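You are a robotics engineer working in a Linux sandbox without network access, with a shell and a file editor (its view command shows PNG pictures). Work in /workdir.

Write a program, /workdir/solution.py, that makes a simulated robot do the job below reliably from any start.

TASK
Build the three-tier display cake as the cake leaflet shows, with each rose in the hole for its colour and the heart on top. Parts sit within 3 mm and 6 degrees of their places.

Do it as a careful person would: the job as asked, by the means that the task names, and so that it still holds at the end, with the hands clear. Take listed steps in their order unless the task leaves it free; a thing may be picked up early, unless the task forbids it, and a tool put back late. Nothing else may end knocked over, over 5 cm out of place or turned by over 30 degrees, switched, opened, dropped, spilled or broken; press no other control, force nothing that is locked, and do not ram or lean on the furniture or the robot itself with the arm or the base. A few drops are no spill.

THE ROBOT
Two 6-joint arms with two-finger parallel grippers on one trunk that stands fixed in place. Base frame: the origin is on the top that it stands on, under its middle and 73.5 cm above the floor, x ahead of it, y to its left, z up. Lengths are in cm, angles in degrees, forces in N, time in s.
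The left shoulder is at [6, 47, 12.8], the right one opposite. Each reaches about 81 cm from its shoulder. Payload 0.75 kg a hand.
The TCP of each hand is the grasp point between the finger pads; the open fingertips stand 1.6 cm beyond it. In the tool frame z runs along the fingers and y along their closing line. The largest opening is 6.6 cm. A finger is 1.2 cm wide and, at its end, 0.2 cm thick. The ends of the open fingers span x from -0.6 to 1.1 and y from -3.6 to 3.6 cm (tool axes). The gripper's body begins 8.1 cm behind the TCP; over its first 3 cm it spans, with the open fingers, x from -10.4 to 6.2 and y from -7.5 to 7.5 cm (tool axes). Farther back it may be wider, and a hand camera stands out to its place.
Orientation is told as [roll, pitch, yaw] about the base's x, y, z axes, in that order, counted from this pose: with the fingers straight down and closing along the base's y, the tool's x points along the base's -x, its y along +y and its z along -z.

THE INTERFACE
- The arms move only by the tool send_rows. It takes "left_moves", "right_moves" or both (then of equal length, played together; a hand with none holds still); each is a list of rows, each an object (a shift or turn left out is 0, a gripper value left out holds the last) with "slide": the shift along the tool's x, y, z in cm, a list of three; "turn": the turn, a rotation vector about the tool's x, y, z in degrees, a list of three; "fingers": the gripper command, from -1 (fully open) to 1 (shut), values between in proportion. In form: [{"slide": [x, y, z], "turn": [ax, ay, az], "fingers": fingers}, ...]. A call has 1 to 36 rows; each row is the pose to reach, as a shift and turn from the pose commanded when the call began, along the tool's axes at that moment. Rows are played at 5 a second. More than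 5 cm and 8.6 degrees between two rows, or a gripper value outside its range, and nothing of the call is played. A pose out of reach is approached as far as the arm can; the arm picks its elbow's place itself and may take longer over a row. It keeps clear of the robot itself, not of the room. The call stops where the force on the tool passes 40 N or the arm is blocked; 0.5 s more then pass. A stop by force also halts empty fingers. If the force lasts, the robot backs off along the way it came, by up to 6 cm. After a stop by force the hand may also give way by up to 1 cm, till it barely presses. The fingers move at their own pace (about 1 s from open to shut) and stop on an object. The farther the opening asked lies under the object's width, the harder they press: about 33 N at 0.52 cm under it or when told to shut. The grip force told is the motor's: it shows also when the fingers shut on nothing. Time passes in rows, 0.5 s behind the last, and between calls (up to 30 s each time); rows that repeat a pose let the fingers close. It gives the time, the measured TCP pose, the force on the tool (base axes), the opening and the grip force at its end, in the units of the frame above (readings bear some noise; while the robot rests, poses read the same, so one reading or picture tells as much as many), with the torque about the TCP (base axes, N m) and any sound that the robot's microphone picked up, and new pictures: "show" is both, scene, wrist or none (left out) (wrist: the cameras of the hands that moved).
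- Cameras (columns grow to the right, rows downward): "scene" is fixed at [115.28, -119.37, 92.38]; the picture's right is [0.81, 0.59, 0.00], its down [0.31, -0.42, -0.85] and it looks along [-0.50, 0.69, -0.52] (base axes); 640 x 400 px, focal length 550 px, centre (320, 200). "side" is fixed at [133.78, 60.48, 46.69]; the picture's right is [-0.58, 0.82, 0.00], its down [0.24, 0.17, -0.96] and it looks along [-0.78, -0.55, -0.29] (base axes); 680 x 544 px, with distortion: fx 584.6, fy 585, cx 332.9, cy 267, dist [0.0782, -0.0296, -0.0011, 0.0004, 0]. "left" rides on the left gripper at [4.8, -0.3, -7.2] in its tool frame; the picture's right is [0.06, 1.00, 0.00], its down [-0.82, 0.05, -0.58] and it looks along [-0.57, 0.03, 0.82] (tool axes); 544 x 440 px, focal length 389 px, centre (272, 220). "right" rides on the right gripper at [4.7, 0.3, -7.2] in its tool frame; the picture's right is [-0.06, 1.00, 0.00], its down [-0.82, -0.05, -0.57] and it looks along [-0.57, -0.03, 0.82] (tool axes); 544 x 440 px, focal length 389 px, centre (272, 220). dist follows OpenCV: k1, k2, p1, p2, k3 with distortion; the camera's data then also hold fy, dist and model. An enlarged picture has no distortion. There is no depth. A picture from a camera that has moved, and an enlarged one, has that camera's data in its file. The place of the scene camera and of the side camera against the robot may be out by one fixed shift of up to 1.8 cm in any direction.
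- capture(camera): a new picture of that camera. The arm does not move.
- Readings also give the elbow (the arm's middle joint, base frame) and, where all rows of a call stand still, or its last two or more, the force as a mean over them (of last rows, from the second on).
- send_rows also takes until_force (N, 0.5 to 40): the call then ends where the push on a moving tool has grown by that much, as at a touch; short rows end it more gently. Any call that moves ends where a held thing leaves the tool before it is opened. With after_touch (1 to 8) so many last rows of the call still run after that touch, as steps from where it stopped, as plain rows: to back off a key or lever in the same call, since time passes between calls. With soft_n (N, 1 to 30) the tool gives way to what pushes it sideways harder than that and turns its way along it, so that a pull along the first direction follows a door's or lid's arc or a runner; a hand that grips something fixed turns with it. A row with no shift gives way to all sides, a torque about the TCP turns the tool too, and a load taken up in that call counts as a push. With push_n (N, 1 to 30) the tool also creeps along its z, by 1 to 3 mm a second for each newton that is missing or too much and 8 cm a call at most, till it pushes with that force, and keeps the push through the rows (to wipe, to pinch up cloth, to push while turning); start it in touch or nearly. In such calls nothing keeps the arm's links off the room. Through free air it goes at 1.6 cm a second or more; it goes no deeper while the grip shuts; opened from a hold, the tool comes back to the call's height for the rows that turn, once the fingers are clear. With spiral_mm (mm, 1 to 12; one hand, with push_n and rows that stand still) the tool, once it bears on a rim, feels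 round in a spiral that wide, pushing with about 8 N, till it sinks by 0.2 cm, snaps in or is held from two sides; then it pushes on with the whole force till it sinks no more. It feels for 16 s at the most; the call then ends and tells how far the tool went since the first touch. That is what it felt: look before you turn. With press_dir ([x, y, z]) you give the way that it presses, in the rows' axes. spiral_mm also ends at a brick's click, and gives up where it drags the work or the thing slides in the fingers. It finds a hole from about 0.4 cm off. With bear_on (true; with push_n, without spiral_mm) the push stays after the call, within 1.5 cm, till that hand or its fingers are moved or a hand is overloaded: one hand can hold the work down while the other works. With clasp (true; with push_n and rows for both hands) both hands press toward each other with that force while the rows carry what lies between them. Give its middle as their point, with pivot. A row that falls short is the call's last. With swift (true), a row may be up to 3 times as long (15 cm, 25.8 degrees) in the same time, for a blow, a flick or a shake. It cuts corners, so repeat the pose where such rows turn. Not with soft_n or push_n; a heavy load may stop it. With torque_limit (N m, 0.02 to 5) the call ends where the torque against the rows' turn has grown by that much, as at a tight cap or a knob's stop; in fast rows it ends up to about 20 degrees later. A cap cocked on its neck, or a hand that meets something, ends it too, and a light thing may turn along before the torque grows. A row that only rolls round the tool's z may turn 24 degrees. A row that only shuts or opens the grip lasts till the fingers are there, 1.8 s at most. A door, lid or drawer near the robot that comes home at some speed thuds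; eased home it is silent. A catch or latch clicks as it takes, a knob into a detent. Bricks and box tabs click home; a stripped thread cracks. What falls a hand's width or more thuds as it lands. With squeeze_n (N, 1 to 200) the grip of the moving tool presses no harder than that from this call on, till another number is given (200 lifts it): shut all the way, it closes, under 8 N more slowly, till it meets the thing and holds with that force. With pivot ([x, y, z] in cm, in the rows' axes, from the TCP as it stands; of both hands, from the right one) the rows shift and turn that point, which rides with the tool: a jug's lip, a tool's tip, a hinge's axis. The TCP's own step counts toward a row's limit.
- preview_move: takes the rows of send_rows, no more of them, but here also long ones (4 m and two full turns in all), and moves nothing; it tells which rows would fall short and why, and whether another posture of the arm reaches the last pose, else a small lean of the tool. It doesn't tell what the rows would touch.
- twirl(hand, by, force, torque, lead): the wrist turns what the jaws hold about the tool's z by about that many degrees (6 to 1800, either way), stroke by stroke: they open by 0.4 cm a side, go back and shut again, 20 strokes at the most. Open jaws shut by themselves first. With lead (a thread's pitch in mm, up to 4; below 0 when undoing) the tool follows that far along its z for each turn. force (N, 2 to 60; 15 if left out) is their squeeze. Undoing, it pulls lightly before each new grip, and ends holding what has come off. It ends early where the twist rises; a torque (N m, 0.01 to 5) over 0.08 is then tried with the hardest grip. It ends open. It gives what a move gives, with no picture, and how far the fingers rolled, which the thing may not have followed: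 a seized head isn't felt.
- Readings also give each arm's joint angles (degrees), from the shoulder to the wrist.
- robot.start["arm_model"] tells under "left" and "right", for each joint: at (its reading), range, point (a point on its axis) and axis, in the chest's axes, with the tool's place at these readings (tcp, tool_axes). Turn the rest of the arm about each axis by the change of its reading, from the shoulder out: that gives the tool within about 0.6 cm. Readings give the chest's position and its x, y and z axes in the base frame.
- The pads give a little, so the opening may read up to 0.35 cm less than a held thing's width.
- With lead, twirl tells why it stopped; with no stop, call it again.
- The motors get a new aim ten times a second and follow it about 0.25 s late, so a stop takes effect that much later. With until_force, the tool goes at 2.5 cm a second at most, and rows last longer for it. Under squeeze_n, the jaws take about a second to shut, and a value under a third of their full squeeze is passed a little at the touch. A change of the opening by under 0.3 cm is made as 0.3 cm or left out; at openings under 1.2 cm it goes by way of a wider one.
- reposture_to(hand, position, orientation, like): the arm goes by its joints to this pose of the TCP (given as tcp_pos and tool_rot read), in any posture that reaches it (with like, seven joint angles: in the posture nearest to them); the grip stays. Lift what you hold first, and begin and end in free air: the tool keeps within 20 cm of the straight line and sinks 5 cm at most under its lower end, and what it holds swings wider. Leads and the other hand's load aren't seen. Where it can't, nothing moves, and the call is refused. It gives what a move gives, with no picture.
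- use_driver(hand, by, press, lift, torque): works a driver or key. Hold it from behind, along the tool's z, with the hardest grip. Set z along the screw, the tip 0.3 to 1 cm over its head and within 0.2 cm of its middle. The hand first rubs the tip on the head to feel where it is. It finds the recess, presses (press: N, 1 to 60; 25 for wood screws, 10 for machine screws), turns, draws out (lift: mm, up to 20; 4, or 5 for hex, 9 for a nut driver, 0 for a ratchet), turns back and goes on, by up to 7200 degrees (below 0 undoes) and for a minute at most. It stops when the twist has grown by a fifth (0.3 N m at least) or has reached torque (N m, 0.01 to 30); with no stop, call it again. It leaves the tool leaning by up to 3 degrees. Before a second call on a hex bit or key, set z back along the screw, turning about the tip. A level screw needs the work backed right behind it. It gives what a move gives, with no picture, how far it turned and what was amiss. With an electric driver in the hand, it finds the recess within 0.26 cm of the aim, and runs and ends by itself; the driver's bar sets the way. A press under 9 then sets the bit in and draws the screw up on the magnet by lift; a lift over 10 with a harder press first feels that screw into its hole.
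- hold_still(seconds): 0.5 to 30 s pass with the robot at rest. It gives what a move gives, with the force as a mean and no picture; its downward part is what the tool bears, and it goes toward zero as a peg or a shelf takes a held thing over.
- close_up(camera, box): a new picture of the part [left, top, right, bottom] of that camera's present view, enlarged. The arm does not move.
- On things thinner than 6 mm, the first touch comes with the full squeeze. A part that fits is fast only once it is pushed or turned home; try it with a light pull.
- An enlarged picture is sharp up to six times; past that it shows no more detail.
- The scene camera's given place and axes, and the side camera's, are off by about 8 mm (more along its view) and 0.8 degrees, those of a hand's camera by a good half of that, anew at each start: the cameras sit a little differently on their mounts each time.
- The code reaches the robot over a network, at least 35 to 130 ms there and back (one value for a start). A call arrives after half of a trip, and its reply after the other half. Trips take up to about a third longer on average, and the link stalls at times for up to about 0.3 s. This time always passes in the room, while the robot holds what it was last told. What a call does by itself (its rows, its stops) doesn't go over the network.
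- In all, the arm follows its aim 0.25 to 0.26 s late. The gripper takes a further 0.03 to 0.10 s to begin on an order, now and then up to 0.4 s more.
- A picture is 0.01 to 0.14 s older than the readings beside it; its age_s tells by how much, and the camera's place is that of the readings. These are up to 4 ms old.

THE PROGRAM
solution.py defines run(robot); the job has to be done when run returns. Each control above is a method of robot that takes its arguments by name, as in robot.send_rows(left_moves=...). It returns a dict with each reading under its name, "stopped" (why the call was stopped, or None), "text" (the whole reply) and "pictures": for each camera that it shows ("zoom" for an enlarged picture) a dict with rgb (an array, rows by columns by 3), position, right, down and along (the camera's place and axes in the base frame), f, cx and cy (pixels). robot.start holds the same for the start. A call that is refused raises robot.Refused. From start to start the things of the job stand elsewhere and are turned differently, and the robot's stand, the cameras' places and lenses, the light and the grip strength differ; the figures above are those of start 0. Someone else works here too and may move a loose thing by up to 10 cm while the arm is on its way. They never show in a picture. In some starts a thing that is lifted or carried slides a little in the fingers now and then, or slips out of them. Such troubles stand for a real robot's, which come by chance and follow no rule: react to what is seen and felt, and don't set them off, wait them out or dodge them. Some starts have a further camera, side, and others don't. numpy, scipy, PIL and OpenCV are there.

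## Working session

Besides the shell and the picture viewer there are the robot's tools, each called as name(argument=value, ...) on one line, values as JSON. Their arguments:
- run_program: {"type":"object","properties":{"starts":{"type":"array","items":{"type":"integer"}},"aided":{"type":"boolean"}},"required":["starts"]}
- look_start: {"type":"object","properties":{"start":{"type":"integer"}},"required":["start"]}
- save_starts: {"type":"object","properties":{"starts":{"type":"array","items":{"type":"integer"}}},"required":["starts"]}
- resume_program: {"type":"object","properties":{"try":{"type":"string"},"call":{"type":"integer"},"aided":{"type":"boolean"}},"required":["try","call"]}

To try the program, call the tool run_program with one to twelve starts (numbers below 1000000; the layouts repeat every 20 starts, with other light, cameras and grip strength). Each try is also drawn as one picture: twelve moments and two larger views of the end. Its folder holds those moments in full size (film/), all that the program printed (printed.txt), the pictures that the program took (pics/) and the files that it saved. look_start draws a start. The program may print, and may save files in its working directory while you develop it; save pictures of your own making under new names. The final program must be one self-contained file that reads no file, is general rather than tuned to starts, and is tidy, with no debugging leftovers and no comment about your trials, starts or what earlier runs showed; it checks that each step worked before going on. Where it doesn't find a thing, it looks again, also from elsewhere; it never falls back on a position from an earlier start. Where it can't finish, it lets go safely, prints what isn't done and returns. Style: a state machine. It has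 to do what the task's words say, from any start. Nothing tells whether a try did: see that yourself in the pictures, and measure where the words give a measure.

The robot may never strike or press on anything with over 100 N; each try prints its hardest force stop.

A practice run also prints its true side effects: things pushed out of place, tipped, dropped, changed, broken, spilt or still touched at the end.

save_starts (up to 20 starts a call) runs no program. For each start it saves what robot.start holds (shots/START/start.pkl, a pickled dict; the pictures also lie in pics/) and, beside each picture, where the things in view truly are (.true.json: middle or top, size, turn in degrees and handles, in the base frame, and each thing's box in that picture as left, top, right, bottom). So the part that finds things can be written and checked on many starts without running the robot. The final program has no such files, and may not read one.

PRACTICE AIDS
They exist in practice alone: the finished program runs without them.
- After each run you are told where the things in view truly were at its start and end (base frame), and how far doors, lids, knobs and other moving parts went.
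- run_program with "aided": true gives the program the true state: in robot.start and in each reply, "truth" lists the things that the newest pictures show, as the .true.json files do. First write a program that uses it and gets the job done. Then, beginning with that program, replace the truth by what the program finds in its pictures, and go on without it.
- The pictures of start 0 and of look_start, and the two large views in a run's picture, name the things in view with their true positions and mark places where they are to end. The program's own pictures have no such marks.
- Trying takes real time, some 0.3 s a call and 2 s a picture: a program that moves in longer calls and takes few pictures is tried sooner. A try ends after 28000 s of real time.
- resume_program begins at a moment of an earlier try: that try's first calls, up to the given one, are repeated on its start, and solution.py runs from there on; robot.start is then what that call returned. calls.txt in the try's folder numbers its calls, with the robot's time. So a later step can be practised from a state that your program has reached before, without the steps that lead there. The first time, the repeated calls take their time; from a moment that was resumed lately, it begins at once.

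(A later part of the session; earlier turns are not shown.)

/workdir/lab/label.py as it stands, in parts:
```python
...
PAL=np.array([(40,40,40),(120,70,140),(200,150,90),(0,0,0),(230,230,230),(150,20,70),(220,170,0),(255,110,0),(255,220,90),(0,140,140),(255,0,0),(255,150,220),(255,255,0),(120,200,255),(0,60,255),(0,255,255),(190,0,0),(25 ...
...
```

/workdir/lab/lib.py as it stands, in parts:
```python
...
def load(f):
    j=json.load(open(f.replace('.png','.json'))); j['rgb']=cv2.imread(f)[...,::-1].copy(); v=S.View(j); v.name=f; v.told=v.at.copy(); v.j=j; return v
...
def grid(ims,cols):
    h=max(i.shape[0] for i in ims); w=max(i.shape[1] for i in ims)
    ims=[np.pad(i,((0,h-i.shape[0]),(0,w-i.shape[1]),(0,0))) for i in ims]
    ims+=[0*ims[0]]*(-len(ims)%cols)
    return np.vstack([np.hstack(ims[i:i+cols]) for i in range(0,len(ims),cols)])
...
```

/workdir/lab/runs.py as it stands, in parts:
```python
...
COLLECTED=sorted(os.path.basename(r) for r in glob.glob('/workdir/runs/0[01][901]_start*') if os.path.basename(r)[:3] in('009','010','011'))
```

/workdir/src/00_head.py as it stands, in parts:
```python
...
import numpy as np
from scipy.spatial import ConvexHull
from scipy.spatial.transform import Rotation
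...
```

```bash
cd /workdir && cat lab/lib.py lab/data.py lab/runs.py lab/glob_fit.py lab/fing.py lab/label.py lab/l0.py lab/train.py
```

```text
import os
os.environ.setdefault('OPENBLAS_NUM_THREADS','1')
import sys,types,glob,json,pickle,numpy as np,cv2
sys.path.insert(0,'/workdir/lab')
np.set_printoptions(linewidth=200,suppress=True,precision=2)
def module(pat='/workdir/src/*.py'):
    S=types.ModuleType('sol'); sys.modules['sol']=S
    for f in sorted(glob.glob(pat)): exec(compile(open(f).read(),f,'exec'),S.__dict__)
    return S
S=module()
def load(f):
    j=json.load(open(f.replace('.png','.json'))); j['rgb']=cv2.imread(f)[...,::-1].copy(); v=S.View(j); v.name=f; v.told=v.at.copy(); v.j=j; return v
def wr(f,im): cv2.imwrite(f if '/' in f else '/workdir/v/'+f,np.ascontiguousarray(im[...,::-1]))
def grid(ims,cols):
    h=max(i.shape[0] for i in ims); w=max(i.shape[1] for i in ims)
    ims=[np.pad(i,((0,h-i.shape[0]),(0,w-i.shape[1]),(0,0))) for i in ims]
    ims+=[0*ims[0]]*(-len(ims)%cols)
    return np.vstack([np.hstack(ims[i:i+cols]) for i in range(0,len(ims),cols)])
def overlay(v,bodies,k=1,crop=None,text=None,spacing=2.5):
    im=cv2.resize(v.rgb,None,fx=k,fy=k,interpolation=cv2.INTER_CUBIC)
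    pts=[S.Outline(b,v,bodies,spacing).pixels for b in bodies]
    fs=v.screens(); keep=v.fingers; v.fingers=[]; pts+=[S.Outline(b,v,(),spacing).pixels for b in fs]; v.fingers=keep
    for p in pts:
        for x,y in p: cv2.circle(im,(int((x+.5)*k*16-8),int((y+.5)*k*16-8)),12,(0,255,255),-1,cv2.LINE_AA,4)
    if crop is not None: x0,y0,x1,y1=[max(0,int(c*k)) for c in crop]; im=im[y0:y1,x0:x1].copy()
    cv2.putText(im,text or getattr(v,'name','')[-16:],(3,14),0,.5,(0,0,255),2)
    return im
def raw_edges(o,reach):
    v=o.view
    if not len(o.own): return o
    if not hasattr(v,'soft'): v.soft=cv2.GaussianBlur(v.rgb,(0,0),.8)
    t=np.arange(-reach-1,reach+1.01,.5); xy=(o.pixels[:,None]+t[None,:,None]*o.normals[:,None]).astype(np.float32)
    tang=(o.normals[:,::-1]*[1,-1]).astype(np.float32)[:,None]
    pr=sum(cv2.remap(v.soft,*(xy+s*tang).transpose(2,0,1).copy(),cv2.INTER_LINEAR,borderMode=cv2.BORDER_REPLICATE).astype(np.float32) for s in(-1,0,1))/3
    d=pr[:,2:]-pr[:,:-2]; t=t[1:-1]
    lum=d.mean(2,keepdims=True); g=np.sqrt((lum[...,0]*.8)**2+4*((d-lum)**2).sum(2))
    if o.body.shape.labels[:2]==[0,1]:   # mat edge: purple to wood
        m=(o.inner==S.MAT); g[m]=np.maximum((d[m]@[1,.6,-1.1]),0)
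    peak=np.zeros_like(g); peak[:,1:-1]=np.where((g[:,1:-1]>=g[:,2:])&(g[:,1:-1]>g[:,:-2]),g[:,1:-1],0)
    i=np.clip((np.sqrt(peak)*np.exp(-.5*(t/(.7*reach))**2)).argmax(1),1,len(t)-2); n=np.arange(len(i))
    a,b,c=g[n,i-1],g[n,i],g[n,i+1]; off=np.clip(.5*(a-c)/(a-2*b+c-1e-6),-1,1)*.5
    o.found=o.pixels+(t[i]+off)[:,None]*o.normals
    w=np.clip((peak[n,i]-2.5)/8,0,1)
    w*=np.where(np.isin(o.inner,(S.RED,S.PINK,S.YELLOW)),.3,1)*np.where((o.inner==S.PLATE)&(o.outer==S.TRIM)|(o.inner==S.TRIM)&(o.outer==-1),.15,1)*np.where(o.inner==S.RACK,.5,1)
    o.weight=w; return o
def adjust(views,bodies,free,priors,reaches,edges=raw_edges,spacing=6,only=None):
    """free: list of views/bodies; priors: id->(pose,sigma6 or info)"""
    idx={id(x):6*i for i,x in enumerate(free)}; n=6*len(free)
    cen=lambda x:x.middle if isinstance(x,S.Body) else x.eye
    for reach in reaches:
        O=[edges(S.Outline(b,v,bodies,spacing),reach) for v in views for b in (only or bodies) if (id(v) in idx or id(b) in idx) and (v.shows(S.apply(b.at,b.shape.corners),-40).any() or b.shape.radius>9)]
        O=[o for o in O if len(o.own)]
        for it in range(4):
            H=np.eye(n)*1e-6; g=np.zeros(n); sc=max(.7,reach*(.5,.35,.25,.2)[it])
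            for o in O:
                pts,e,r=o.misfit(); w=o.weight/(1+(e/sc)**2)**2/sc**2; J=[];I=[]
                for x,s in((o.body,1),(o.view,-1)):
                    if id(x) in idx: J.append(s*S.step_rates(pts,r,cen(x))); I+=range(idx[id(x)],idx[id(x)]+6)
                J=np.hstack(J); H[np.ix_(I,I)]+=J.T@(J*w[:,None]); g[I]+=J.T@(w*e)
            H0=H.copy()
            for x in free:
                i=idx[id(x)]; T,sg=priors[id(x)]; W=np.diag(1/np.array(sg,float)**2) if np.ndim(sg)==1 else sg
                H[i:i+6,i:i+6]+=W; g[i:i+6]+=W@-S.gap(x.at,T,cen(x))
            d=-np.linalg.solve(H,g)
            for x in free: i=idx[id(x)]; x.at=S.nudged(x.at,d[i:i+6],cen(x))
    return O,H0
from lib import *
import kit
def truth(s):
    al={}
    for f in sorted(glob.glob(f'/workdir/shots/{s%20}/pics/*.true.json')):
        for t in json.load(open(f))['things']: al[(t['name'],tuple(t['centre']))]=t
    return list(al.values())
KIND={'bottom tier':'bottom','middle tier':'middle','pillar':'pillar','red rose':'red','pink rose':'pink','yellow rose':'yellow'}
MID=dict(bottom=2.9,middle=3.7,pillar=3.25,red=1.85,pink=1.85,yellow=1.85)
def body(K,k,T): b=S.Body(k,T); b.shape=K[k]; return b
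def from_truth(K,t):
    k=KIND[t['name']]; R=S.spin(2,t['yaw']-90) if k in('bottom','middle') else np.eye(3)
    if t['tilt']>170: R=S.spin(0,180)
    b=body(K,k,S.pose(np.array(t['centre'])-R[:,2]*MID[k],R)); b.t=t; b.centre=np.array(t['centre']); return b
from data import *
def read_pose(d,side): return S.pose(d[side+'_tcp_pos'],S.Rotation.from_euler('xyz',d[side+'_tool_rot'],degrees=True).as_matrix()@S.FINGERS_DOWN)
def views_of(run,pick=None):
    """All pictures of a run with the readings beside them."""
    run=run if run.startswith('/') else '/workdir/runs/'+run
    L=pickle.load(open(run+'/log.pkl','rb')); V=[]; files={}
    for f in sorted(glob.glob(run+'/pics/*.png'),key=lambda f:int(os.path.basename(f).split('_')[0])): files.setdefault(f.split('_')[-1][:-4],[]).append(f)
    if L[0].get('call')!='start':
        for c in('left','right','scene','side'): files[c]=files.get(c,[None])[1:]
    last=None; fixed={}; tr=None
    for i,d in enumerate(L):
        if 'left_tcp_pos' in d: last=d
        tr=d.get('truth',tr)
        for c,p in d['pictures'].items():
            if not files.get(c): continue
            f=files[c].pop(0)
            cam=c
            if c=='zoom': cam=d.get('args',{}).get('camera','scene')
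            if pick and not pick(f,cam): continue
            v=load(f)
            if S.length(v.eye-p['position'])>.05: print('mismatch',f); continue
            v.at=S.pose(p['position'],S.Rotation.from_matrix(np.column_stack([p['right'],p['down'],p['along']])).as_matrix()); v.told=v.at.copy()
            v.cam=cam; v.zoom=c=='zoom'; v.i=i; v.truth=tr; v.reading=last; v.distorted='dist' in p and np.any(p['dist'])
            if cam in('left','right'):
                v.tool=read_pose(last,cam); v.opening=last[cam+'_gripper_width']; v.q=S.joints_for(S.SHOULDERS[cam],v.tool); v.mount=S.inverse(v.tool)@v.told
            V.append(v)
    return V
def finger_bodies(K,w): return [body(K,'finger+',S.pose([0,w/2,0])),body(K,'finger-',S.pose([0,-w/2,0]))]
COLLECTED=sorted(os.path.basename(r) for r in glob.glob('/workdir/runs/0[01][901]_start*') if os.path.basename(r)[:3] in('009','010','011'))
from data import *
import time
PREFIX=dict(board='mx0 mx1 my my1 ax bx cx dx ex fx ry ey fy pitch pw rw pl rl fw pz rz fz pb rb',
 bottom='b_ice b_top b_plate b_pz b_rib b_pil b_rose round ring sock',middle='m_ice m_top m_plate m_pz m_rib m_pil m_rose m_knob knob round ring sock foot foot0 footz kb',
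 top='t_ice t_top t_plate t_knob t_rib m_pz knob round foot foot0 footz kb',
 pillar='p_r0 p_z1 p_r1 p_z2 p_rc p_z3 p_z4 p_r4 p_z5 p_r5 p_z6 p_z7 p_r7 p_z8 p_r9 p_z9',
 heart='h_z2 h_r2 h_z3 h_z4 h_r4 h_t h_z0 h_cx h_cz h_r h_bx h_bz',leaflet='l_w l_x l_z l_d')
for c in('red','pink','yellow'): PREFIX[c]='r_r0 r_z1 r_r1 r_z2 r_r2 r_z3 r_r3 r_r4 r_r5 r_r6 r_z6 r_z7'
PREFIX={k:v.split() for k,v in PREFIX.items()}
def anchor(b): return S.apply(b.at,[0,0,MID.get(b.kind,0)])
def shape_rates(o,Kd,spacing,h):
    b,v=o.body,o.view; eye=S.apply(S.inverse(b.at),v.eye)
    sp=spacing*max(S.length(eye-b.shape.middle),.6*b.shape.radius)/v.f
    A=b.shape.curves(eye,sp)[0]
    from scipy.spatial import cKDTree
    i=cKDTree(A).query(o.own)[1]; _,_,r=o.misfit(); r=r@b.at[:3,:3]; out={}
    for n in PREFIX[b.kind]:
        A2=Kd[n][b.kind].curves(eye,sp)[0]
        if len(A2)!=len(A): out[n]=np.zeros(len(i)); continue
        d=(A2[i]-A[i])/h; d[S.length(d)>5]=0; out[n]=(d*r).sum(1)
    return out
def step(scenes,P,reach,edges=raw_edges,spacing=7,P0=None,sig=.15,shape=True):
    """scenes: list of (views,bodies); every item has .prior=(pose,sigma6)"""
    K=kit.build(S,P); names=sorted({n for v in PREFIX.values() for n in v}); h=1e-4; m=len(names)
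    Kd={n:kit.build(S,{**P,n:P[n]+h},[k for k in PREFIX if n in PREFIX[k]]) for n in names} if shape else None
    Hs=np.eye(m)/sig**2*20; gs=np.array([P[n]-(P0 or P)[n] for n in names])/sig**2*20; back=[]; E=[]
    for V,B in scenes:
        for b in B: b.shape=K[b.kind]
        free=V+B; idx={id(x):m+6*i for i,x in enumerate(free)}; n=m+6*len(free); H=np.zeros((n,n)); g=np.zeros(n)
        cen=lambda x:anchor(x) if isinstance(x,S.Body) else x.eye
        for v in V:
            for b in B:
                if not(b.shape.radius>9 or v.shows(S.apply(b.at,b.shape.corners),-10).any()): continue
                o=edges(S.Outline(b,v,B,spacing),reach)
                if not len(o.own): continue
                pts,e,r=o.misfit(); sc=max(.6,.3*reach); w=o.weight/(1+(e/sc)**2)**2/sc**2; E.append(np.abs(e[o.weight>.3]))
                J=[S.step_rates(pts,r,cen(b)),-S.step_rates(pts,r,cen(v))]; I=[*range(idx[id(b)],idx[id(b)]+6),*range(idx[id(v)],idx[id(v)]+6)]
                if shape:
                    for k,c in shape_rates(o,Kd,spacing,h).items(): J.append(c[:,None]); I.append(names.index(k))
                J=np.hstack(J); H[np.ix_(I,I)]+=J.T@(J*w[:,None]); g[I]+=J.T@(w*e)
        for x in free:
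            i=idx[id(x)]; T,sg=x.prior; W=np.diag(1/np.array(sg,float)**2); H[i:i+6,i:i+6]+=W; g[i:i+6]+=W@-S.gap(x.at,T,cen(x))
        A=np.linalg.solve(H[m:,m:],np.column_stack([g[m:],H[m:,:m]])); Hs+=H[:m,:m]-H[:m,m:]@A[:,1:]; gs+=g[:m]-H[:m,m:]@A[:,0]; back.append((free,A,cen))
    dp=-np.linalg.solve(Hs,gs) if shape else np.zeros(m)
    for free,A,cen in back:
        d=-(A[:,0]+A[:,1:]@dp)
        for i,x in enumerate(free): x.at=S.nudged(x.at,d[6*i:6*i+6],cen(x))
    for n,d in zip(names,dp): P[n]+=d
    K=kit.build(S,P)
    for V,B in scenes:
        for b in B: b.shape=K[b.kind]
    print('reach',reach,'median px',np.median(np.concatenate(E)).round(3),'max dp',np.abs(dp).max().round(3),names[np.abs(dp).argmax()],flush=True)
    return dict(zip(names,np.sqrt(np.diag(np.linalg.inv(Hs)))))
from runs import *
from scipy.spatial import cKDTree
names='f_a f_b f_t f_in f_out f_xa f_xb g_x g_z g_r g_y'.split()
def dark_edges(o,reach):
    v=o.view
    if not len(o.own): return o
    t=np.arange(-reach-2,reach+2.01,1.); xy=(o.pixels[:,None]+t[None,:,None]*o.normals[:,None]).astype(np.float32)
    pr=cv2.remap(v.lum,xy[...,0].copy(),xy[...,1].copy(),cv2.INTER_LINEAR,borderMode=cv2.BORDER_REPLICATE)
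    g=pr[:,2:]-pr[:,:-2]; t=t[1:-1]
    i=np.clip((g*np.exp(-.5*(t/reach)**2)).argmax(1),1,len(t)-2); n=np.arange(len(i))
    a,b,c=g[n,i-1],g[n,i],g[n,i+1]; off=np.clip(.5*(a-c)/(a-2*b+c-1e-6),-1,1)
    o.found=o.pixels+(t[i]+off)[:,None]*o.normals; o.weight=np.clip((b-8)/20,0,1); return o
def system(V,M,K,reach,Kd=None,bulge=True):
    n=6+(len(names) if Kd else 0); H=np.zeros((n,n)); g=np.zeros(n); E=[]
    for v in V:
        v.at=M; B=finger_bodies(K,v.opening)
        for b in B:
            o=dark_edges(S.Outline(b,v,B,8),reach)
            if not len(o.own): continue
            pts,e,r=o.misfit(); near=o.own[:,2]<-4.4; sc=max(.7,.3*reach)*np.where(near,2.5,1)
            w=o.weight/(1+(e/sc)**2)**2/sc**2*np.where(near,.3*bulge,1); J=-S.step_rates(pts,r,M[:3,3]); E.append(np.abs(e[(o.weight>.5)&~near]))
            if Kd:
                eye=S.apply(S.inverse(b.at),v.eye); sp=8*max(S.length(eye-b.shape.middle),.6*b.shape.radius)/v.f
                A=b.shape.curves(eye,sp)[0]; i=cKDTree(A).query(o.own)[1]; C=[]
                for k in names:
                    A2=Kd[k][b.kind].curves(eye,sp)[0]; d=(A2[cKDTree(A2).query(o.own)[1]]-A[i])/1e-4; d[S.length(d)>5]=0; C.append((d*r).sum(1))
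                J=np.column_stack([J,*C])
            H+=J.T@(J*w[:,None]); g+=J.T@(w*e)
    return H,g,np.median(np.concatenate(E))
W=np.diag(1/np.array([.4,.4,.4,.5,.5,.5])**2)
def fit(V,M,K,reaches,bulge):
    for reach in reaches:
        H,g,e=system(V,M,K,reach,bulge=bulge); M=S.nudged(M,-np.linalg.solve(H+W,g-W@S.gap(M,V[0].mount)))
    return M,e
def prep(V):
    for v in V: v.lum=cv2.GaussianBlur(v.rgb.astype(np.float32).mean(2),(0,0),1.)
    return V
if __name__=='__main__':
    P=dict(kit.P); K=kit.build(S,P); G={}
    for r in COLLECTED:
        VV=views_of(r,lambda f,c:c in('left','right'))
        for s in('left','right'):
            V=[v for v in VV if v.cam==s]; V=prep(V[1:5]+V[:1])
            if len(V)<4: continue
            M,e=fit(V,V[0].mount,K,[45,40,30,20,12,8,5],False); G[r,s]=[V,M]
    for reach in(30,20,14,10,7,5,4,4,3):
        Kd={k:kit.build(S,{**P,k:P[k]+1e-4}) for k in names}; Hs=np.eye(len(names))*30; gs=np.zeros(len(names)); back=[]; E=[]
        for key,(V,M) in G.items():
            H,g,e=system(V,M,K,reach,Kd); E.append(e); H[:6,:6]+=W; g[:6]-=W@S.gap(M,V[0].mount)
            A=np.linalg.solve(H[:6,:6],np.column_stack([g[:6],H[:6,6:]])); Hs+=H[6:,6:]-H[6:,:6]@A[:,1:]; gs+=g[6:]-H[6:,:6]@A[:,0]; back.append((key,A))
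        dp=-np.linalg.solve(Hs,gs)
        for key,A in back: G[key][1]=S.nudged(G[key][1],-(A[:,0]+A[:,1:]@dp))
        for k,d in zip(names,dp): P[k]+=float(d)
        K=kit.build(S,P); print(reach,np.median(E).round(2),np.max(E).round(2),np.array([P[k] for k in names]),flush=True)
    for s in('left','right'):
        d=np.array([S.gap(V[0].mount,M) for (r,side),(V,M) in G.items() if side==s]); print(s,'true-told',d.mean(0),d.std(0))
        T=np.array([M for (r,side),(V,M) in G.items() if side==s]); print(' true',T[:,:3,3].mean(0),T[:,:3,3].std(0),np.array([S.turn_of(t[:3,:3]@T[0,:3,:3].T) for t in T]).std(0))
        T=np.array([V[0].mount for (r,side),(V,M) in G.items() if side==s]); print(' told',T[:,:3,3].mean(0),T[:,:3,3].std(0),np.array([S.turn_of(t[:3,:3]@T[0,:3,:3].T) for t in T]).std(0))
    pickle.dump(({k:P[k] for k in names},{k:M for k,(V,M) in G.items()}),open('/workdir/lab/fing.pkl','wb'))
    ims=[]
    for key in list(G)[::7]:
        V,M=G[key]
        for v in(V[0],V[2]): v.rgb=(255*(v.rgb/255.)**.6).astype(np.uint8); v.at=M; ims.append(overlay(v,finger_bodies(K,v.opening),.8,crop=(0,100,544,440),spacing=6))
    wr('a.png',grid(ims,4))
from runs import *
PAL=np.array([(40,40,40),(120,70,140),(200,150,90),(0,0,0),(230,230,230),(150,20,70),(220,170,0),(255,110,0),(255,220,90),(0,140,140),(255,0,0),(255,150,220),(255,255,0),(120,200,255),(0,60,255),(0,255,255),(190,0,0),(255,90,170),(190,190,0),(0,220,0),(255,80,80),(170,110,40),(90,90,110),(170,220,170)]+[(255,0,255)]*232,np.uint8)
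def render(v,B,step=1):
    w,h=v.size; xs,ys=np.meshgrid(np.arange(0,w,step)+(step-1)/2,np.arange(0,h,step)+(step-1)/2); R=v.rays(np.stack([xs,ys],-1)).reshape(-1,3)
    out=[S.cast_all(list(B)+v.screens(),v.eye,R[i:i+8000]) for i in range(0,len(R),8000)]
    far,l,idx=[np.concatenate(x).reshape(xs.shape) for x in zip(*out)]
    return np.maximum(l,0).astype(np.uint8),far,idx
def ball_mask(v,balls,far):
    m=np.zeros(far.shape,np.uint8)
    for *c,r in balls:
        c=np.array(c); z=v.local(c)[2]
        if z<r+.5: continue
        t=np.zeros_like(m); p=v.project(c); d=S.length(c-v.eye)
        if np.abs(p).max()>3000: continue
        cv2.circle(t,tuple(int(x) for x in p),int(r*v.f/z*d/z)+1,1,-1); m|=t&(far>d-r)
    return m>0
def arm_balls(d,side,grow=1.2):
    T=read_pose(d,side); w=d[side+'_gripper_width']; sh=S.SHOULDERS[side]; e,wr_,_=S.links(sh,S.joints_for(sh,T))
    b=np.vstack([S.moved_balls(T,S.palm_balls(w)),S.moved_balls(T,S.finger_balls(w)[::4])]+[[[*(a+(b-a)*t),4.5] for t in np.linspace(0,1,7)] for a,b in((sh,e),(e,wr_))]+[[[*sh[:2],z,10] for z in(0,8)]]); b[:,3]+=grow; return b
class Writer:
    def __init__(s,name): s.f=open(f'/workdir/data/{name}.bin','wb'); s.name=name; s.idx=[]; s.rng=np.random.default_rng(0)
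    def add(s,rgb,l):
        spots={}
        for c in np.unique(l):
            if c==255: continue
            y,x=np.nonzero(l==c)
            if len(x)<12: continue
            i=s.rng.integers(len(x),size=30); spots[int(c)]=(np.column_stack([x[i],y[i]]).astype(np.int16),len(x))
        s.idx.append((s.f.tell(),*l.shape,spots)); s.f.write(np.dstack([rgb,l]).tobytes())
    def close(s): s.f.close(); pickle.dump(s.idx,open(f'/workdir/data/{s.name}.idx','wb'))
def blend(rgb,l): return (rgb*.5+PAL[l]*.5).astype(np.uint8)
def set_fingers(v,M): v.fingers=[(k,S.inverse(M)@S.pose([0,s*v.opening/2,0])) for k,s in(('finger+',1),('finger-',-1))]
from label import *
import fing
K=kit.build(S,kit.P); P,sc=pickle.load(open('/workdir/lab/g3.pkl','rb')); Wt=Writer('v0'); ims=[]
for s,(cams,BB) in zip((2,6,7),sc):
    B=[body(K,k,T) for k,T in BB]; V=[v for v in views_of(f'005_start{s}') if v.name[9:] in cams]
    balls=[[*t['centre'],2.3] for t in truth(s) if t['tilt'] not in(0,180)]+([[29.8,32.5,3.2,5.8]] if s==6 else [])
    for side in('left','right'):
        H=fing.prep([v for v in V if v.cam==side]); M,e=fing.fit(H[::3],H[0].mount,K,[45,40,30,20,12,8,5,3],False)
        for v in H: set_fingers(v,M)
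    for v in V:
        v.at=cams[v.name[9:]]; best=None
        for reaches in([4,3],[16,12,8,5,3],[30,20,12,8,5,3]):
            v.at=cams[v.name[9:]]; O,H=adjust([v],B,[v],{id(v):(v.at,[2,2,2,4,4,4])},reaches)
            e=np.concatenate([o.misfit()[1] for o in O]); w=np.concatenate([o.weight for o in O]); q=(w*np.exp(-e*e/2)).sum()/w.sum()
            if best is None or q>best[0]: best=q,v.at
            if q>.72: break
        v.at=best[1]; v.q_=best[0]
        if best[0]<.62: continue
        l,far,_=render(v,B); m=ball_mask(v,balls,np.where(l==S.FINGER,far,1e9))
        for side in('left','right'):
            if side!=v.cam: m|=ball_mask(v,arm_balls(v.reading,side),far)&(l!=0)
        l[m]=255; Wt.add(v.rgb,l); ims.append(blend(v.rgb,l)[::2,::2])
    print(s,np.sort([v.q_ for v in V]),flush=True)
Wt.close(); print(len(ims)); wr('a.png',grid(ims[::6][:20],5))
"""usage: train.py out steps lr init|- set[:weight] ..."""
import os; os.environ['OPENBLAS_NUM_THREADS']='1'
import sys,glob,pickle,time,numpy as np,cv2
from numpy.lib.stride_tricks import as_strided
cv2.setNumThreads(1)
NL=24; C=[20,32,48,48,48]; f4=np.float32
def layout():
    L={'in':(3,12,C[0])}
    for i in range(1,5): L[f'down{i}']=(3,C[i-1],C[i]); L[f'mix{i}']=(3,C[i],C[i])
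    for i in range(3,-1,-1): L[f'up{i}']=(1,C[i+1],C[i]); L[f'join{i}']=(3,C[i],C[i])
    L['out']=(1,C[0],NL); return L
LAY=layout()
def init(rng):
    W={}
    for n,(k,a,b) in LAY.items():
        w=rng.normal(0,np.sqrt(2/(k*k*a))*(.4 if n[:3] in('mix','joi','out') else .7 if n[:2]=='up' else 1),(k*k*a+1,b)).astype(f4); w[-1]=0; W[n]=w
    return W
def cols(x,s):
    n,h,w,c=x.shape; p=np.zeros((n,h+2,w+2,c),f4); p[:,1:-1,1:-1]=x; st=p.strides
    return as_strided(p,(n,h//s,w//s,3,3*c),(st[0],st[1]*s,st[2]*s,st[1],st[3])).reshape(-1,9*c)
class Net:
    def __init__(s,W): s.W=W
    def conv(s,n,x,st=1):
        w=s.W[n]; X=cols(x,st) if LAY[n][0]==3 else x.reshape(-1,x.shape[-1]); s.c[n]=(X,x.shape)
        y=X@w[:-1]; y+=w[-1]; return y.reshape(x.shape[0],x.shape[1]//st,x.shape[2]//st,-1)
    def back(s,n,d,st=1,need=True):
        X,sh=s.c[n]; w=s.W[n]; D=d.reshape(-1,d.shape[-1]); g=s.G[n]; g[:-1]+=X.T@D; g[-1]+=np.ones(len(D),f4)@D
        if not need: return
        if LAY[n][0]==1: return (D@w[:-1].T).reshape(sh)
        c=sh[-1]
        if st==1: return (cols(d,1)@w[:-1].reshape(3,3,c,-1)[::-1,::-1].transpose(0,1,3,2).reshape(-1,c)).reshape(sh)
        dc=(D@w[:-1].T).reshape(*d.shape[:3],3,3,c); p=np.zeros((sh[0],sh[1]+2,sh[2]+2,c),f4)
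        for i in range(3):
            for j in range(3): p[:,i:i+sh[1]:2,j:j+sh[2]:2]+=dc[:,:,:,i,j]
        return p[:,1:-1,1:-1]
    def fwd(s,im):
        s.c={}; n,h,w,_=im.shape; x=im.reshape(n,h//2,2,w//2,2,3).transpose(0,1,3,2,4,5).reshape(n,h//2,w//2,12); a=s.a={}
        x=a['e0']=np.maximum(s.conv('in',x),0)
        for i in range(1,5):
            x=a[f'd{i}']=np.maximum(s.conv(f'down{i}',x,2),0); x=a[f'e{i}']=np.maximum(x+s.conv(f'mix{i}',x),0)
        for i in range(3,-1,-1):
            u=s.conv(f'up{i}',x); u=np.stack([cv2.resize(v,None,fx=2,fy=2) for v in u])
            x=a[f'u{i}']=np.maximum(u+a[f'e{i}'],0); x=a[f'j{i}']=np.maximum(x+s.conv(f'join{i}',x),0)
        return s.conv('out',x)
    def bwd(s,d):
        a=s.a; d=s.back('out',d); skip={}; k=np.array([.25,.75,.75,.25],f4)
        for i in range(4):
            d=d*(a[f'j{i}']>0); d+=s.back(f'join{i}',d); d*=a[f'u{i}']>0; skip[i]=d
            p=np.pad(d,((0,0),(1,1),(1,1),(0,0)),'edge'); p=.25*(p[:,0:-2:2]+p[:,3::2])+.75*(p[:,1:-1:2]+p[:,2::2]); p=.25*(p[:,:,0:-2:2]+p[:,:,3::2])+.75*(p[:,:,1:-1:2]+p[:,:,2::2])
            d=s.back(f'up{i}',p)
        for i in range(4,0,-1):
            d=d*(a[f'e{i}']>0); d+=s.back(f'mix{i}',d); d*=a[f'd{i}']>0; d=s.back(f'down{i}',d,2)+skip[i-1]
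        s.back('in',d*(a['e0']>0),need=False)
def prep(rgb): return (rgb.astype(f4)-128)/64
# OTHER MAT RACK BORE ICING TRIM PLATE FOOT KNOB SOCKET RRING PRING YRING PILLAR SPIGOT CAP RED PINK YELLOW STEM HEART PIN FINGER LEAFLET
PICK=np.array([7,1.5,2,1,2,1,1.5,1.2,2,1.5,1,1,1,5,2.5,2,2.5,2.5,2.5,3,2,1.5,1,1.5])
CW=np.array([1,1,1,2,1,1,1.3,2,2,2.5,2.5,2.5,2.5,2,2.5,2.5,2,2,2,3,2,2.5,1,1],f4)
class Data:
    def __init__(s,sets):
        s.items=[]; s.by=[[] for _ in range(NL)]; s.w=[[] for _ in range(NL)]
        for t in sets:
            name,_,wt=t.partition(':')
            for f in sorted(glob.glob(f'/workdir/data/{name}.idx')):
                mm=np.memmap(f[:-4]+'.bin',np.uint8,'r')
                for off,h,w,spots in pickle.load(open(f,'rb')):
                    for c,(p,count) in spots.items(): s.by[c].append(len(s.items)); s.w[c].append(float(wt or 1)*min(count,3000)**.5)
                    s.items.append((mm[off:off+h*w*4].reshape(h,w,4),spots))
        s.w=[np.cumsum(w) for w in s.w]; p=PICK*[len(b)>0 for b in s.by]; s.p=p/p.sum(); print(len(s.items),'pictures',flush=True)
    def crop(s,rng,N=160):
        c=rng.choice(NL,p=s.p); im,spots=s.items[s.by[c][np.searchsorted(s.w[c],rng.random()*s.w[c][-1])]]
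        p=spots[c][0]; x,y=p[rng.integers(len(p))]+rng.normal(0,22,2); z=np.exp(rng.normal(.03,.22))
        M=cv2.getRotationMatrix2D((float(x),float(y)),rng.uniform(0,360) if rng.random()<.5 else rng.normal(0,12),z); M[:,2]+=(N-1)/2-np.array([x,y])
        if rng.random()<.5: M[0]*=-1; M[0,2]+=N-1
        im=np.asarray(im); a=cv2.warpAffine(im,M,(N,N),flags=cv2.INTER_LINEAR,borderMode=cv2.BORDER_REPLICATE)[...,:3].astype(f4)/255
        l=cv2.warpAffine(im,M,(N,N),flags=cv2.INTER_NEAREST,borderMode=cv2.BORDER_CONSTANT,borderValue=(0,0,0,255))[...,3]
        g=a.mean(2,keepdims=True); a=g+(a-g)*f4(np.exp(rng.normal(0,.13)))
        a=a*(np.exp(rng.normal(0,.17)+rng.normal(0,.03,3)+rng.normal(0,.045)*np.array([1,0,-1]))).astype(f4)
        if rng.random()<.3: a=a*np.exp(cv2.resize(rng.normal(0,.2,(4,4)).astype(f4),(N,N),interpolation=cv2.INTER_CUBIC))[...,None]
        a=cv2.pow(np.clip(a,0,1),float(np.exp(rng.normal(0,.12)))); u=rng.random()
        if u<.3: a=cv2.GaussianBlur(a,(0,0),rng.uniform(.4,1.4))
        elif u<.55: a=a+(a-cv2.GaussianBlur(a,(0,0),1.))*f4(rng.uniform(.3,1.3))
        if rng.random()<.5: o=rng.integers(len(NOISE)-a.size); a=a+NOISE[o:o+a.size].reshape(a.shape)*f4(rng.uniform(0,.025))
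        return prep(np.clip(a,0,1)*255),l
NOISE=np.random.default_rng(0).normal(0,1,1000000).astype(f4)
def ortho(G):
    t=G.shape[0]>G.shape[1]; X=(G.T if t else G)/(np.linalg.norm(G)+1e-12)
    for _ in range(5): A=X@X.T; X=3.4445*X+(-4.775*A+2.0315*A@A)@X
    return X.T if t else X
if __name__=='__main__':
    out,steps,lr,ini=sys.argv[1],int(sys.argv[2]),float(sys.argv[3]),sys.argv[4]; rng=np.random.default_rng(int(time.time()))
    D=Data(sys.argv[5:]); W=init(rng) if ini=='-' else pickle.load(open(f'/workdir/net/{ini}.pkl','rb')); net=Net(W); B=12; N=160; H=N//2
    m={k:0*w for k,w in W.items()}; v={k:0*w for k,w in W.items()}; t0=time.time(); acc=[]; base=np.arange(2*H*H)*NL
    for it in range(1,steps+1):
        net.G={k:np.zeros_like(w) for k,w in W.items()}; loss=0
        for _ in range(B//2):
            cr=[D.crop(rng) for _ in range(2)]; z=net.fwd(np.stack([c[0] for c in cr])); l=np.stack([c[1] for c in cr]).reshape(2,H,2,H,2).transpose(2,4,0,1,3).reshape(4,-1)
            ok=(l<NL).all(0); l=np.minimum(l,NL-1); z=z.reshape(-1,NL); np.clip(z,-40,40,out=z); np.exp(z,out=z); tot=z@np.ones(NL,f4)
            mixed=cv2.dilate((l!=l[0]).any(0).reshape(-1,H).astype(np.uint8),np.ones((5,5))).ravel()
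            cw=cv2.blur(cv2.dilate(CW[l].max(0).reshape(-1,H),np.ones((7,7))),(3,3)).ravel(); w=ok*cw*(1+f4(.5)*mixed)/f4(B*H*H)
            flat=z.ravel(); loss-=sum((w*np.log(flat[base+k]/tot+1e-9)).sum() for k in l)/4
            z*=(w/tot)[:,None]
            for k in l: flat[base+k]-=w/4
            net.bwd(z.reshape(2,H,H,NL))
        rate=lr*min(1,it/40)*min(1,max(.01,(1-it/steps)/.7)); norm=np.sqrt(sum((g*g).sum() for g in net.G.values())); acc.append((loss,norm)); clip=min(1,2*np.median([a[1] for a in acc[-50:]])/norm)
        for k,w in W.items():
            g=net.G[k]*f4(clip); m[k]=.92*m[k]+.08*g; v[k]=.99*v[k]+.01*g*g; step=m[k]/(np.sqrt(v[k]/(1-.99**it))+1e-9)*(.5 if k in('in','out') else .3)
            if k!='out': step[:-1]=ortho(.92*m[k][:-1]+.08*g[:-1])+.03*w[:-1]
            w-=f4(rate)*step.astype(f4)
        if it%250==0 or it in(20,steps):
            print(it,'loss %.4f'%np.mean([a[0] for a in acc[-250:]]),'t',round(time.time()-t0),flush=True); pickle.dump(W,open(f'/workdir/net/{out}.tmp','wb')); os.replace(f'/workdir/net/{out}.tmp',f'/workdir/net/{out}.pkl')
```

View /workdir/start0/pics/000_scene.png

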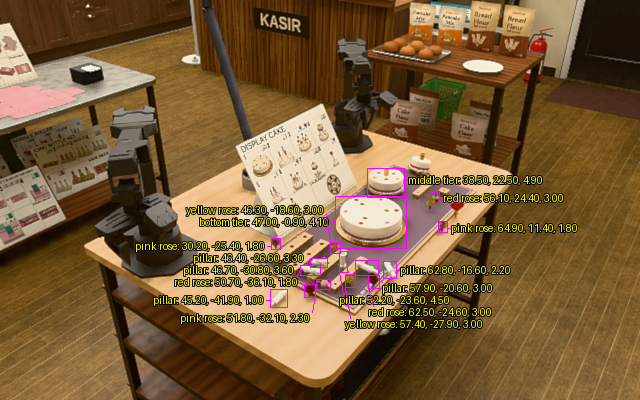

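```bash
cd /workdir && cat lab/kit.py lab/kit.json; cat lab/g3.py; ls runs/009_start0/pics | head -70 | tr '\n' ' '; cat net/v0.log
```

```text
import re,json,numpy as np
P=json.load(open('/workdir/lab/kit.json'))
T=open('/workdir/lab/kit_template.txt').read()
def text(P,digits=None):
    def f(m):
        x=float(eval(m.group(1),{},{k:v for k,v in P.items()}))
        return repr(x) if digits is None else '%g'%round(x,digits)
    return re.sub(r'<([-a-z_0-9*.]+)>',f,T)
def build(S,P,which=None):
    g=dict(S.__dict__); exec(text(P),g); return g['SHAPES']
if __name__=='__main__': open('/workdir/src/20_kit.py','w').write(text(P,2))
{"mx0": -9.858, "mx1": 20.708, "my": 37.1, "my1": 37.1, "bw": 0.7, "ax": -6.301, "bx": -0.346, "cx": 6.098, "dx": 12.559, "ex": 7.545, "fx": 14.045, "ry": 27.4, "ey": 27.484, "fy": 27.474, "pitch": 6.0, "pw": 1.51, "rw": 1.211, "pl": 7.751, "rl": 7.762, "fw": 1.399, "pz": 3.1, "rz": 2.964, "fz": 3.196, "pb": 0.602, "rb": 0.353, "b_ice": 9.191, "b_top": 5.8, "b_plate": 10.495, "b_pz": 0.879, "b_rib": 2.138, "b_pil": 4.6, "b_rose": 7.6, "round": 0.391, "ring": 0.754, "sock": 0.791, "m_ice": 5.799, "m_top": 5.076, "m_plate": 6.365, "m_pz": 0.969, "m_rib": 2.433, "m_pil": 2.9, "m_rose": 4.4, "m_knob": 7.254, "knob": 0.847, "t_ice": 3.716, "t_top": 4.37, "t_plate": 4.158, "t_knob": 6.749, "t_rib": 2.414, "foot": 0.928, "foot0": 0.828, "footz": 0.724, "kb": 0.305, "p_r0": 0.391, "p_z1": 0.382, "p_r1": 0.543, "p_z2": 1.755, "p_rc": 0.973, "p_z3": 2.111, "p_z4": 2.469, "p_r4": 0.767, "p_z5": 5.328, "p_r5": 0.705, "p_z6": 5.496, "p_z7": 5.667, "p_r7": 0.596, "p_z8": 6.035, "p_r9": 0.294, "p_z9": 6.5, "r_r0": 0.086, "r_z1": 0.426, "r_r1": 0.274, "r_z2": 1.636, "r_r2": 0.619, "r_z3": 1.963, "r_r3": 1.064, "r_r4": 1.234, "r_r5": 1.308, "r_r6": 0.933, "r_z6":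 3.408, "r_z7": 3.68, "h_z2": 1.788, "h_r2": 0.693, "h_z3": 2.051, "h_z4": 2.665, "h_r4": 0.329, "h_t": 0.306, "h_z0": 2.467, "h_cx": 1.102, "h_cz": 5.005, "h_r": 1.129, "h_bx": 1.496, "h_bz": 3.73, "h_x0": 0.1, "f_a": 0.994, "f_b": -0.004, "f_t": 0.157, "f_in": 0.614, "f_out": 2.905, "f_xa": 2.207, "f_xb": -2.225, "g_x": 1.763, "g_z": -4.913, "g_r": 1.051, "g_y": 0.501, "l_w": 20.945, "l_x": -13.531, "l_z": 27.016, "l_d": -19.016, "bead": 0.28, "h_r1": 0.28}from glob_fit import *
K=kit.build(S,kit.P); cams=pickle.load(open('lab/g1.pkl','rb'))
OFF={2:(47.5,2.5),6:(42.5,-2.5),7:(42.9,-2.2)}
scenes=[]
for s in(2,6,7):
    V=[]
    for f,T in cams[s].items(): v=load(f); v.at=T; v.prior=(T,[2,2,2,4,4,4]); V.append(v)
    v=[v for v in V if '003_zoom' in v.name][0]
    def on(px,z,k=1.5): d=v.rays(np.array(px)/k); return v.eye+d*(z-v.eye[2])/d[2]
    B=[body(K,'board',S.pose([*OFF[s],0]))]; B[0].prior=(B[0].at,[.003,.003,.001,.001,.001,.003] if s!=7 else [.03,.03,.001,.001,.001,.003])
    for t in truth(s):
        if t['tilt'] in(0,180):
            b=from_truth(K,t); b.prior=(b.at,[.01,.01,.01 if 'tier' not in t['name'] else .002,.1,.1,.1]); B.append(b)
    if s==7: top,hc,ht,ye,la,lb=on((711,402),8),on((577,522),1.7),on((607,493),1.5),on((445,411),4),on((507,165),0),on((727,349),0)
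    if s==2: top,hc,ht,ye,la,lb=on((1538-960,58),6.8),on((1640-960,268),1.7),on((1628-960,241),1.5),on((1723-960,172),4),on((1258-960,343),0),on((1426-960,131),0)
    if s==6: top,hc,ht,ye,la,lb=on((1175,458),7.2,2),on((1028,597),1.7,2),on((1063,550),1.7,2),on((656,645),4,2),on((672,191),0,2),on((1100,429),0,2); print(top,la,lb)
    a=S.unit(hc-ht); side=S.unit(np.cross(a,S.UP))
    new=[body(K,'heart',S.pose(ht,np.column_stack([np.cross(side,a),side,a]))),body(K,'yellow',S.pose([*ye[:2],1.2])),body(K,'leaflet',S.pose((la+lb)/2,S.spin(2,S.bearing(lb-la)-90)))]
    if s!=6: new.append(body(K,'top',S.pose(top-[0,0,6.8])))
    for b in new: b.prior=(b.at,[1,1,.3,5,5,5])
    new[2].prior=(new[2].at,[1,1,.001,.001,.001,3]); new[1].prior=(new[1].at,[1,1,.003,.1,.1,.1])
    if s!=6: new[3].prior=(new[3].at,[1,1,.003,.01,.01,30])
    B+=new
    adjust(V,B,new,{id(b):b.prior for b in new},[12,8,5,3],only=new)
    scenes.append((V,B))
P=dict(kit.P)
for reach in(7,7,5,5,4,3,3,2.5):
    sd=step(scenes,P,reach,P0=kit.P)
print({k:(round(P[k],2),round(P[k]-kit.P[k],2)) for k in sd})
pickle.dump((P,[({v.name:v.at for v in V},[(b.kind,b.at) for b in B]) for V,B in scenes]),open('lab/g3.pkl','wb'))
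ims=[]
for V,B in scenes:
    ims+=[overlay(v,B,1.1) for v in(V[2],V[12],V[35])]
wr('a.png',grid(ims,3))
000_left.json 000_left.png 000_right.json 000_right.png 000_scene.json 000_scene.png 000_side.json 000_side.png 003_scene.json 003_scene.png 004_zoom.json 004_zoom.png 005_zoom.json 005_zoom.png 006_zoom.json 006_zoom.png 007_zoom.json 007_zoom.png 008_zoom.json 008_zoom.png 009_zoom.json 009_zoom.png 010_zoom.json 010_zoom.png 012_left.json 012_left.png 013_left.json 013_left.png 015_left.json 015_left.png 016_left.json 016_left.png 017_left.json 017_left.png 019_left.json 019_left.png 020_left.json 020_left.png 021_left.json 021_left.png 023_left.json 023_left.png 024_left.json 024_left.png 026_left.json 026_left.png 027_left.json 027_left.png 028_left.json 028_left.png 030_zoom.json 030_zoom.png 031_left.json 031_left.png 032_left.json 032_left.png 034_zoom.json 034_zoom.png 035_left.json 035_left.png 036_left.json 036_left.png 038_zoom.json 038_zoom.png 042_right.json 042_right.png 043_right.json 043_right.png 044_right.json 044_right.png 134 pictures
20 loss 3.6508 t 4
250 loss 1.4864 t 46
```

```bash
cd /workdir && cat > src/25_net.py <<'EOF'

# ---------------------------------------------------------------------------------------------- labelling pixels

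class Labeller:
    """A small U-Net that tells how likely each 2 x 2 pixels of a picture show each label."""

    def __init__(self, packed):
        data = zlib.decompress(base64.b85decode("".join(packed.split())))
        self.layers, start = [], 0
        while start < len(data):
            rows, columns = map(int, np.frombuffer(data, "<u2", 2, start))
            scale, bias = np.frombuffer(data, "<f4", 2 * columns, start + 4).reshape(2, -1)
            start += 4 + 8 * columns
            self.layers.append((np.frombuffer(data, np.int8, rows * columns, start).reshape(rows, -1) * scale, bias))
            start += rows * columns

    def scores(self, rgb):
        layers = iter(self.layers)

        def convolve(x, stride=1):
            weights, bias = next(layers)
            if len(weights) > x.shape[2]:
                windows = sliding_window_view(np.pad(x, ((1, 1), (1, 1), (0, 0))), (3, 3), (0, 1))
                x = windows[::stride, ::stride].transpose(0, 1, 3, 4, 2)
            return (x.reshape(-1, len(weights)) @ weights + bias).reshape(*x.shape[:2], -1)

        height, width = rgb.shape[0] // 2, rgb.shape[1] // 2
        x = ((rgb.astype(np.float32) - 128) / 64).reshape(height, 2, width, 2, 3).swapaxes(1, 2)
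        levels = [np.maximum(convolve(x.reshape(height, width, 12)), 0)]
        for _ in range(4):
            x = np.maximum(convolve(levels[-1], 2), 0)
            levels.append(np.maximum(x + convolve(x), 0))
        x = levels.pop()
        while levels:
            x = np.maximum(cv2.resize(convolve(x), None, fx=2, fy=2) + levels.pop(), 0)
            x = np.maximum(x + convolve(x), 0)
        return convolve(x)

    def chances(self, rgb):
        height, width = rgb.shape[:2]
        padded = np.pad(rgb, ((0, -height % 32), (0, -width % 32), (0, 0)), "edge")
        scores = (self.scores(padded) + self.scores(padded[:, ::-1])[:, ::-1])[:height // 2, :width // 2] / 2
        odds = np.exp(scores - scores.max(2, keepdims=True))
        return odds / odds.sum(2, keepdims=True)
EOF
sed -i 's/^from scipy.spatial import ConvexHull/from numpy.lib.stride_tricks import sliding_window_view\nfrom scipy.spatial import ConvexHull/' src/00_head.py
cat > lab/pack.py <<'EOF'
import sys,pickle,zlib,base64,numpy as np
W=pickle.load(open(f'/workdir/net/{sys.argv[1]}.pkl','rb')); out=b''; LEV=int(sys.argv[2]) if len(sys.argv)>2 else 63
for n,w in W.items():
    k=w[:-1]; sc=(np.abs(k).max(0)/(127 if n in('in','out') else LEV)+1e-12).astype('<f4')
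    out+=np.array(k.shape,'<u2').tobytes()+sc.tobytes()+w[-1].astype('<f4').tobytes()+np.round(k/sc).astype(np.int8).tobytes()
t=base64.b85encode(zlib.compress(out,9)).decode()
open('/workdir/src/99_weights.py','w').write('\n\n# ---------------------------------------------------------------------------------------------- the labeller\'s weights\n\nLABELLER = Labeller("""\n'+'\n'.join(t[i:i+120] for i in range(0,len(t),120))+'\n""")\n')
print(len(t))
EOF
sleep 500; cat net/v0.log
```

```text
134 pictures
20 loss 3.6508 t 4
250 loss 1.4864 t 46
500 loss 0.7888 t 94
750 loss 0.6920 t 147
1000 loss 0.6299 t 203
1250 loss 0.5918 t 255
1500 loss 0.5181 t 308
1750 loss 0.4894 t 360
2000 loss 0.4448 t 410
2250 loss 0.4030 t 456
2500 loss 0.3748 t 508
2750 loss 0.3343 t 560
3000 loss 0.3006 t 615
```

```bash
cd /workdir && python3 lab/pack.py v0 && cat > lab/n1.py <<'EOF'
from label import *
import time
rng=np.random.default_rng(int(sys.argv[1])); ims=[]
for r in rng.choice(COLLECTED,12):
    f=rng.choice(glob.glob(f'/workdir/runs/{r}/pics/*.png')); v=load(f); t=time.time(); p=S.LABELLER.chances(v.rgb); t=time.time()-t
    l=p.argmax(2); sm=cv2.resize(v.rgb,l.shape[::-1],interpolation=cv2.INTER_AREA); ims+=[sm[:220,:320],PAL[l][:220,:320]]
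print(t,p.dtype); wr('a.png',grid(ims,6))
j=[json.load(open(f'/workdir/runs/009_start0/pics/{n}.json')) for n in('003_scene','004_zoom','005_zoom')]; print(*j,sep='\n')
EOF
python3 lab/n1.py 0
```

```text
197114
0.13196182250976562 float32
{'position': [115.28, -119.37, 92.38], 'right': [0.8065, 0.5912, 0.0], 'down': [0.3091, -0.4217, -0.8524], 'along': [-0.5039, 0.6875, -0.5229], 'f': 549.5, 'cx': 320.0, 'cy': 200.0, 'age_s': 0.018}
{'position': [115.28, -119.37, 92.38], 'right': [0.8065, 0.5912, 0.0], 'down': [0.3091, -0.4217, -0.8524], 'along': [-0.5039, 0.6875, -0.5229], 'f': 1715.5, 'cx': 327.8, 'cy': 3.3, 'age_s': 0.037}
{'position': [115.28, -119.37, 92.38], 'right': [0.8065, 0.5912, 0.0], 'down': [0.3091, -0.4217, -0.8524], 'along': [-0.5039, 0.6875, -0.5229], 'f': 1928.1, 'cx': 141.1, 'cy': 136.8, 'age_s': 0.027}
```

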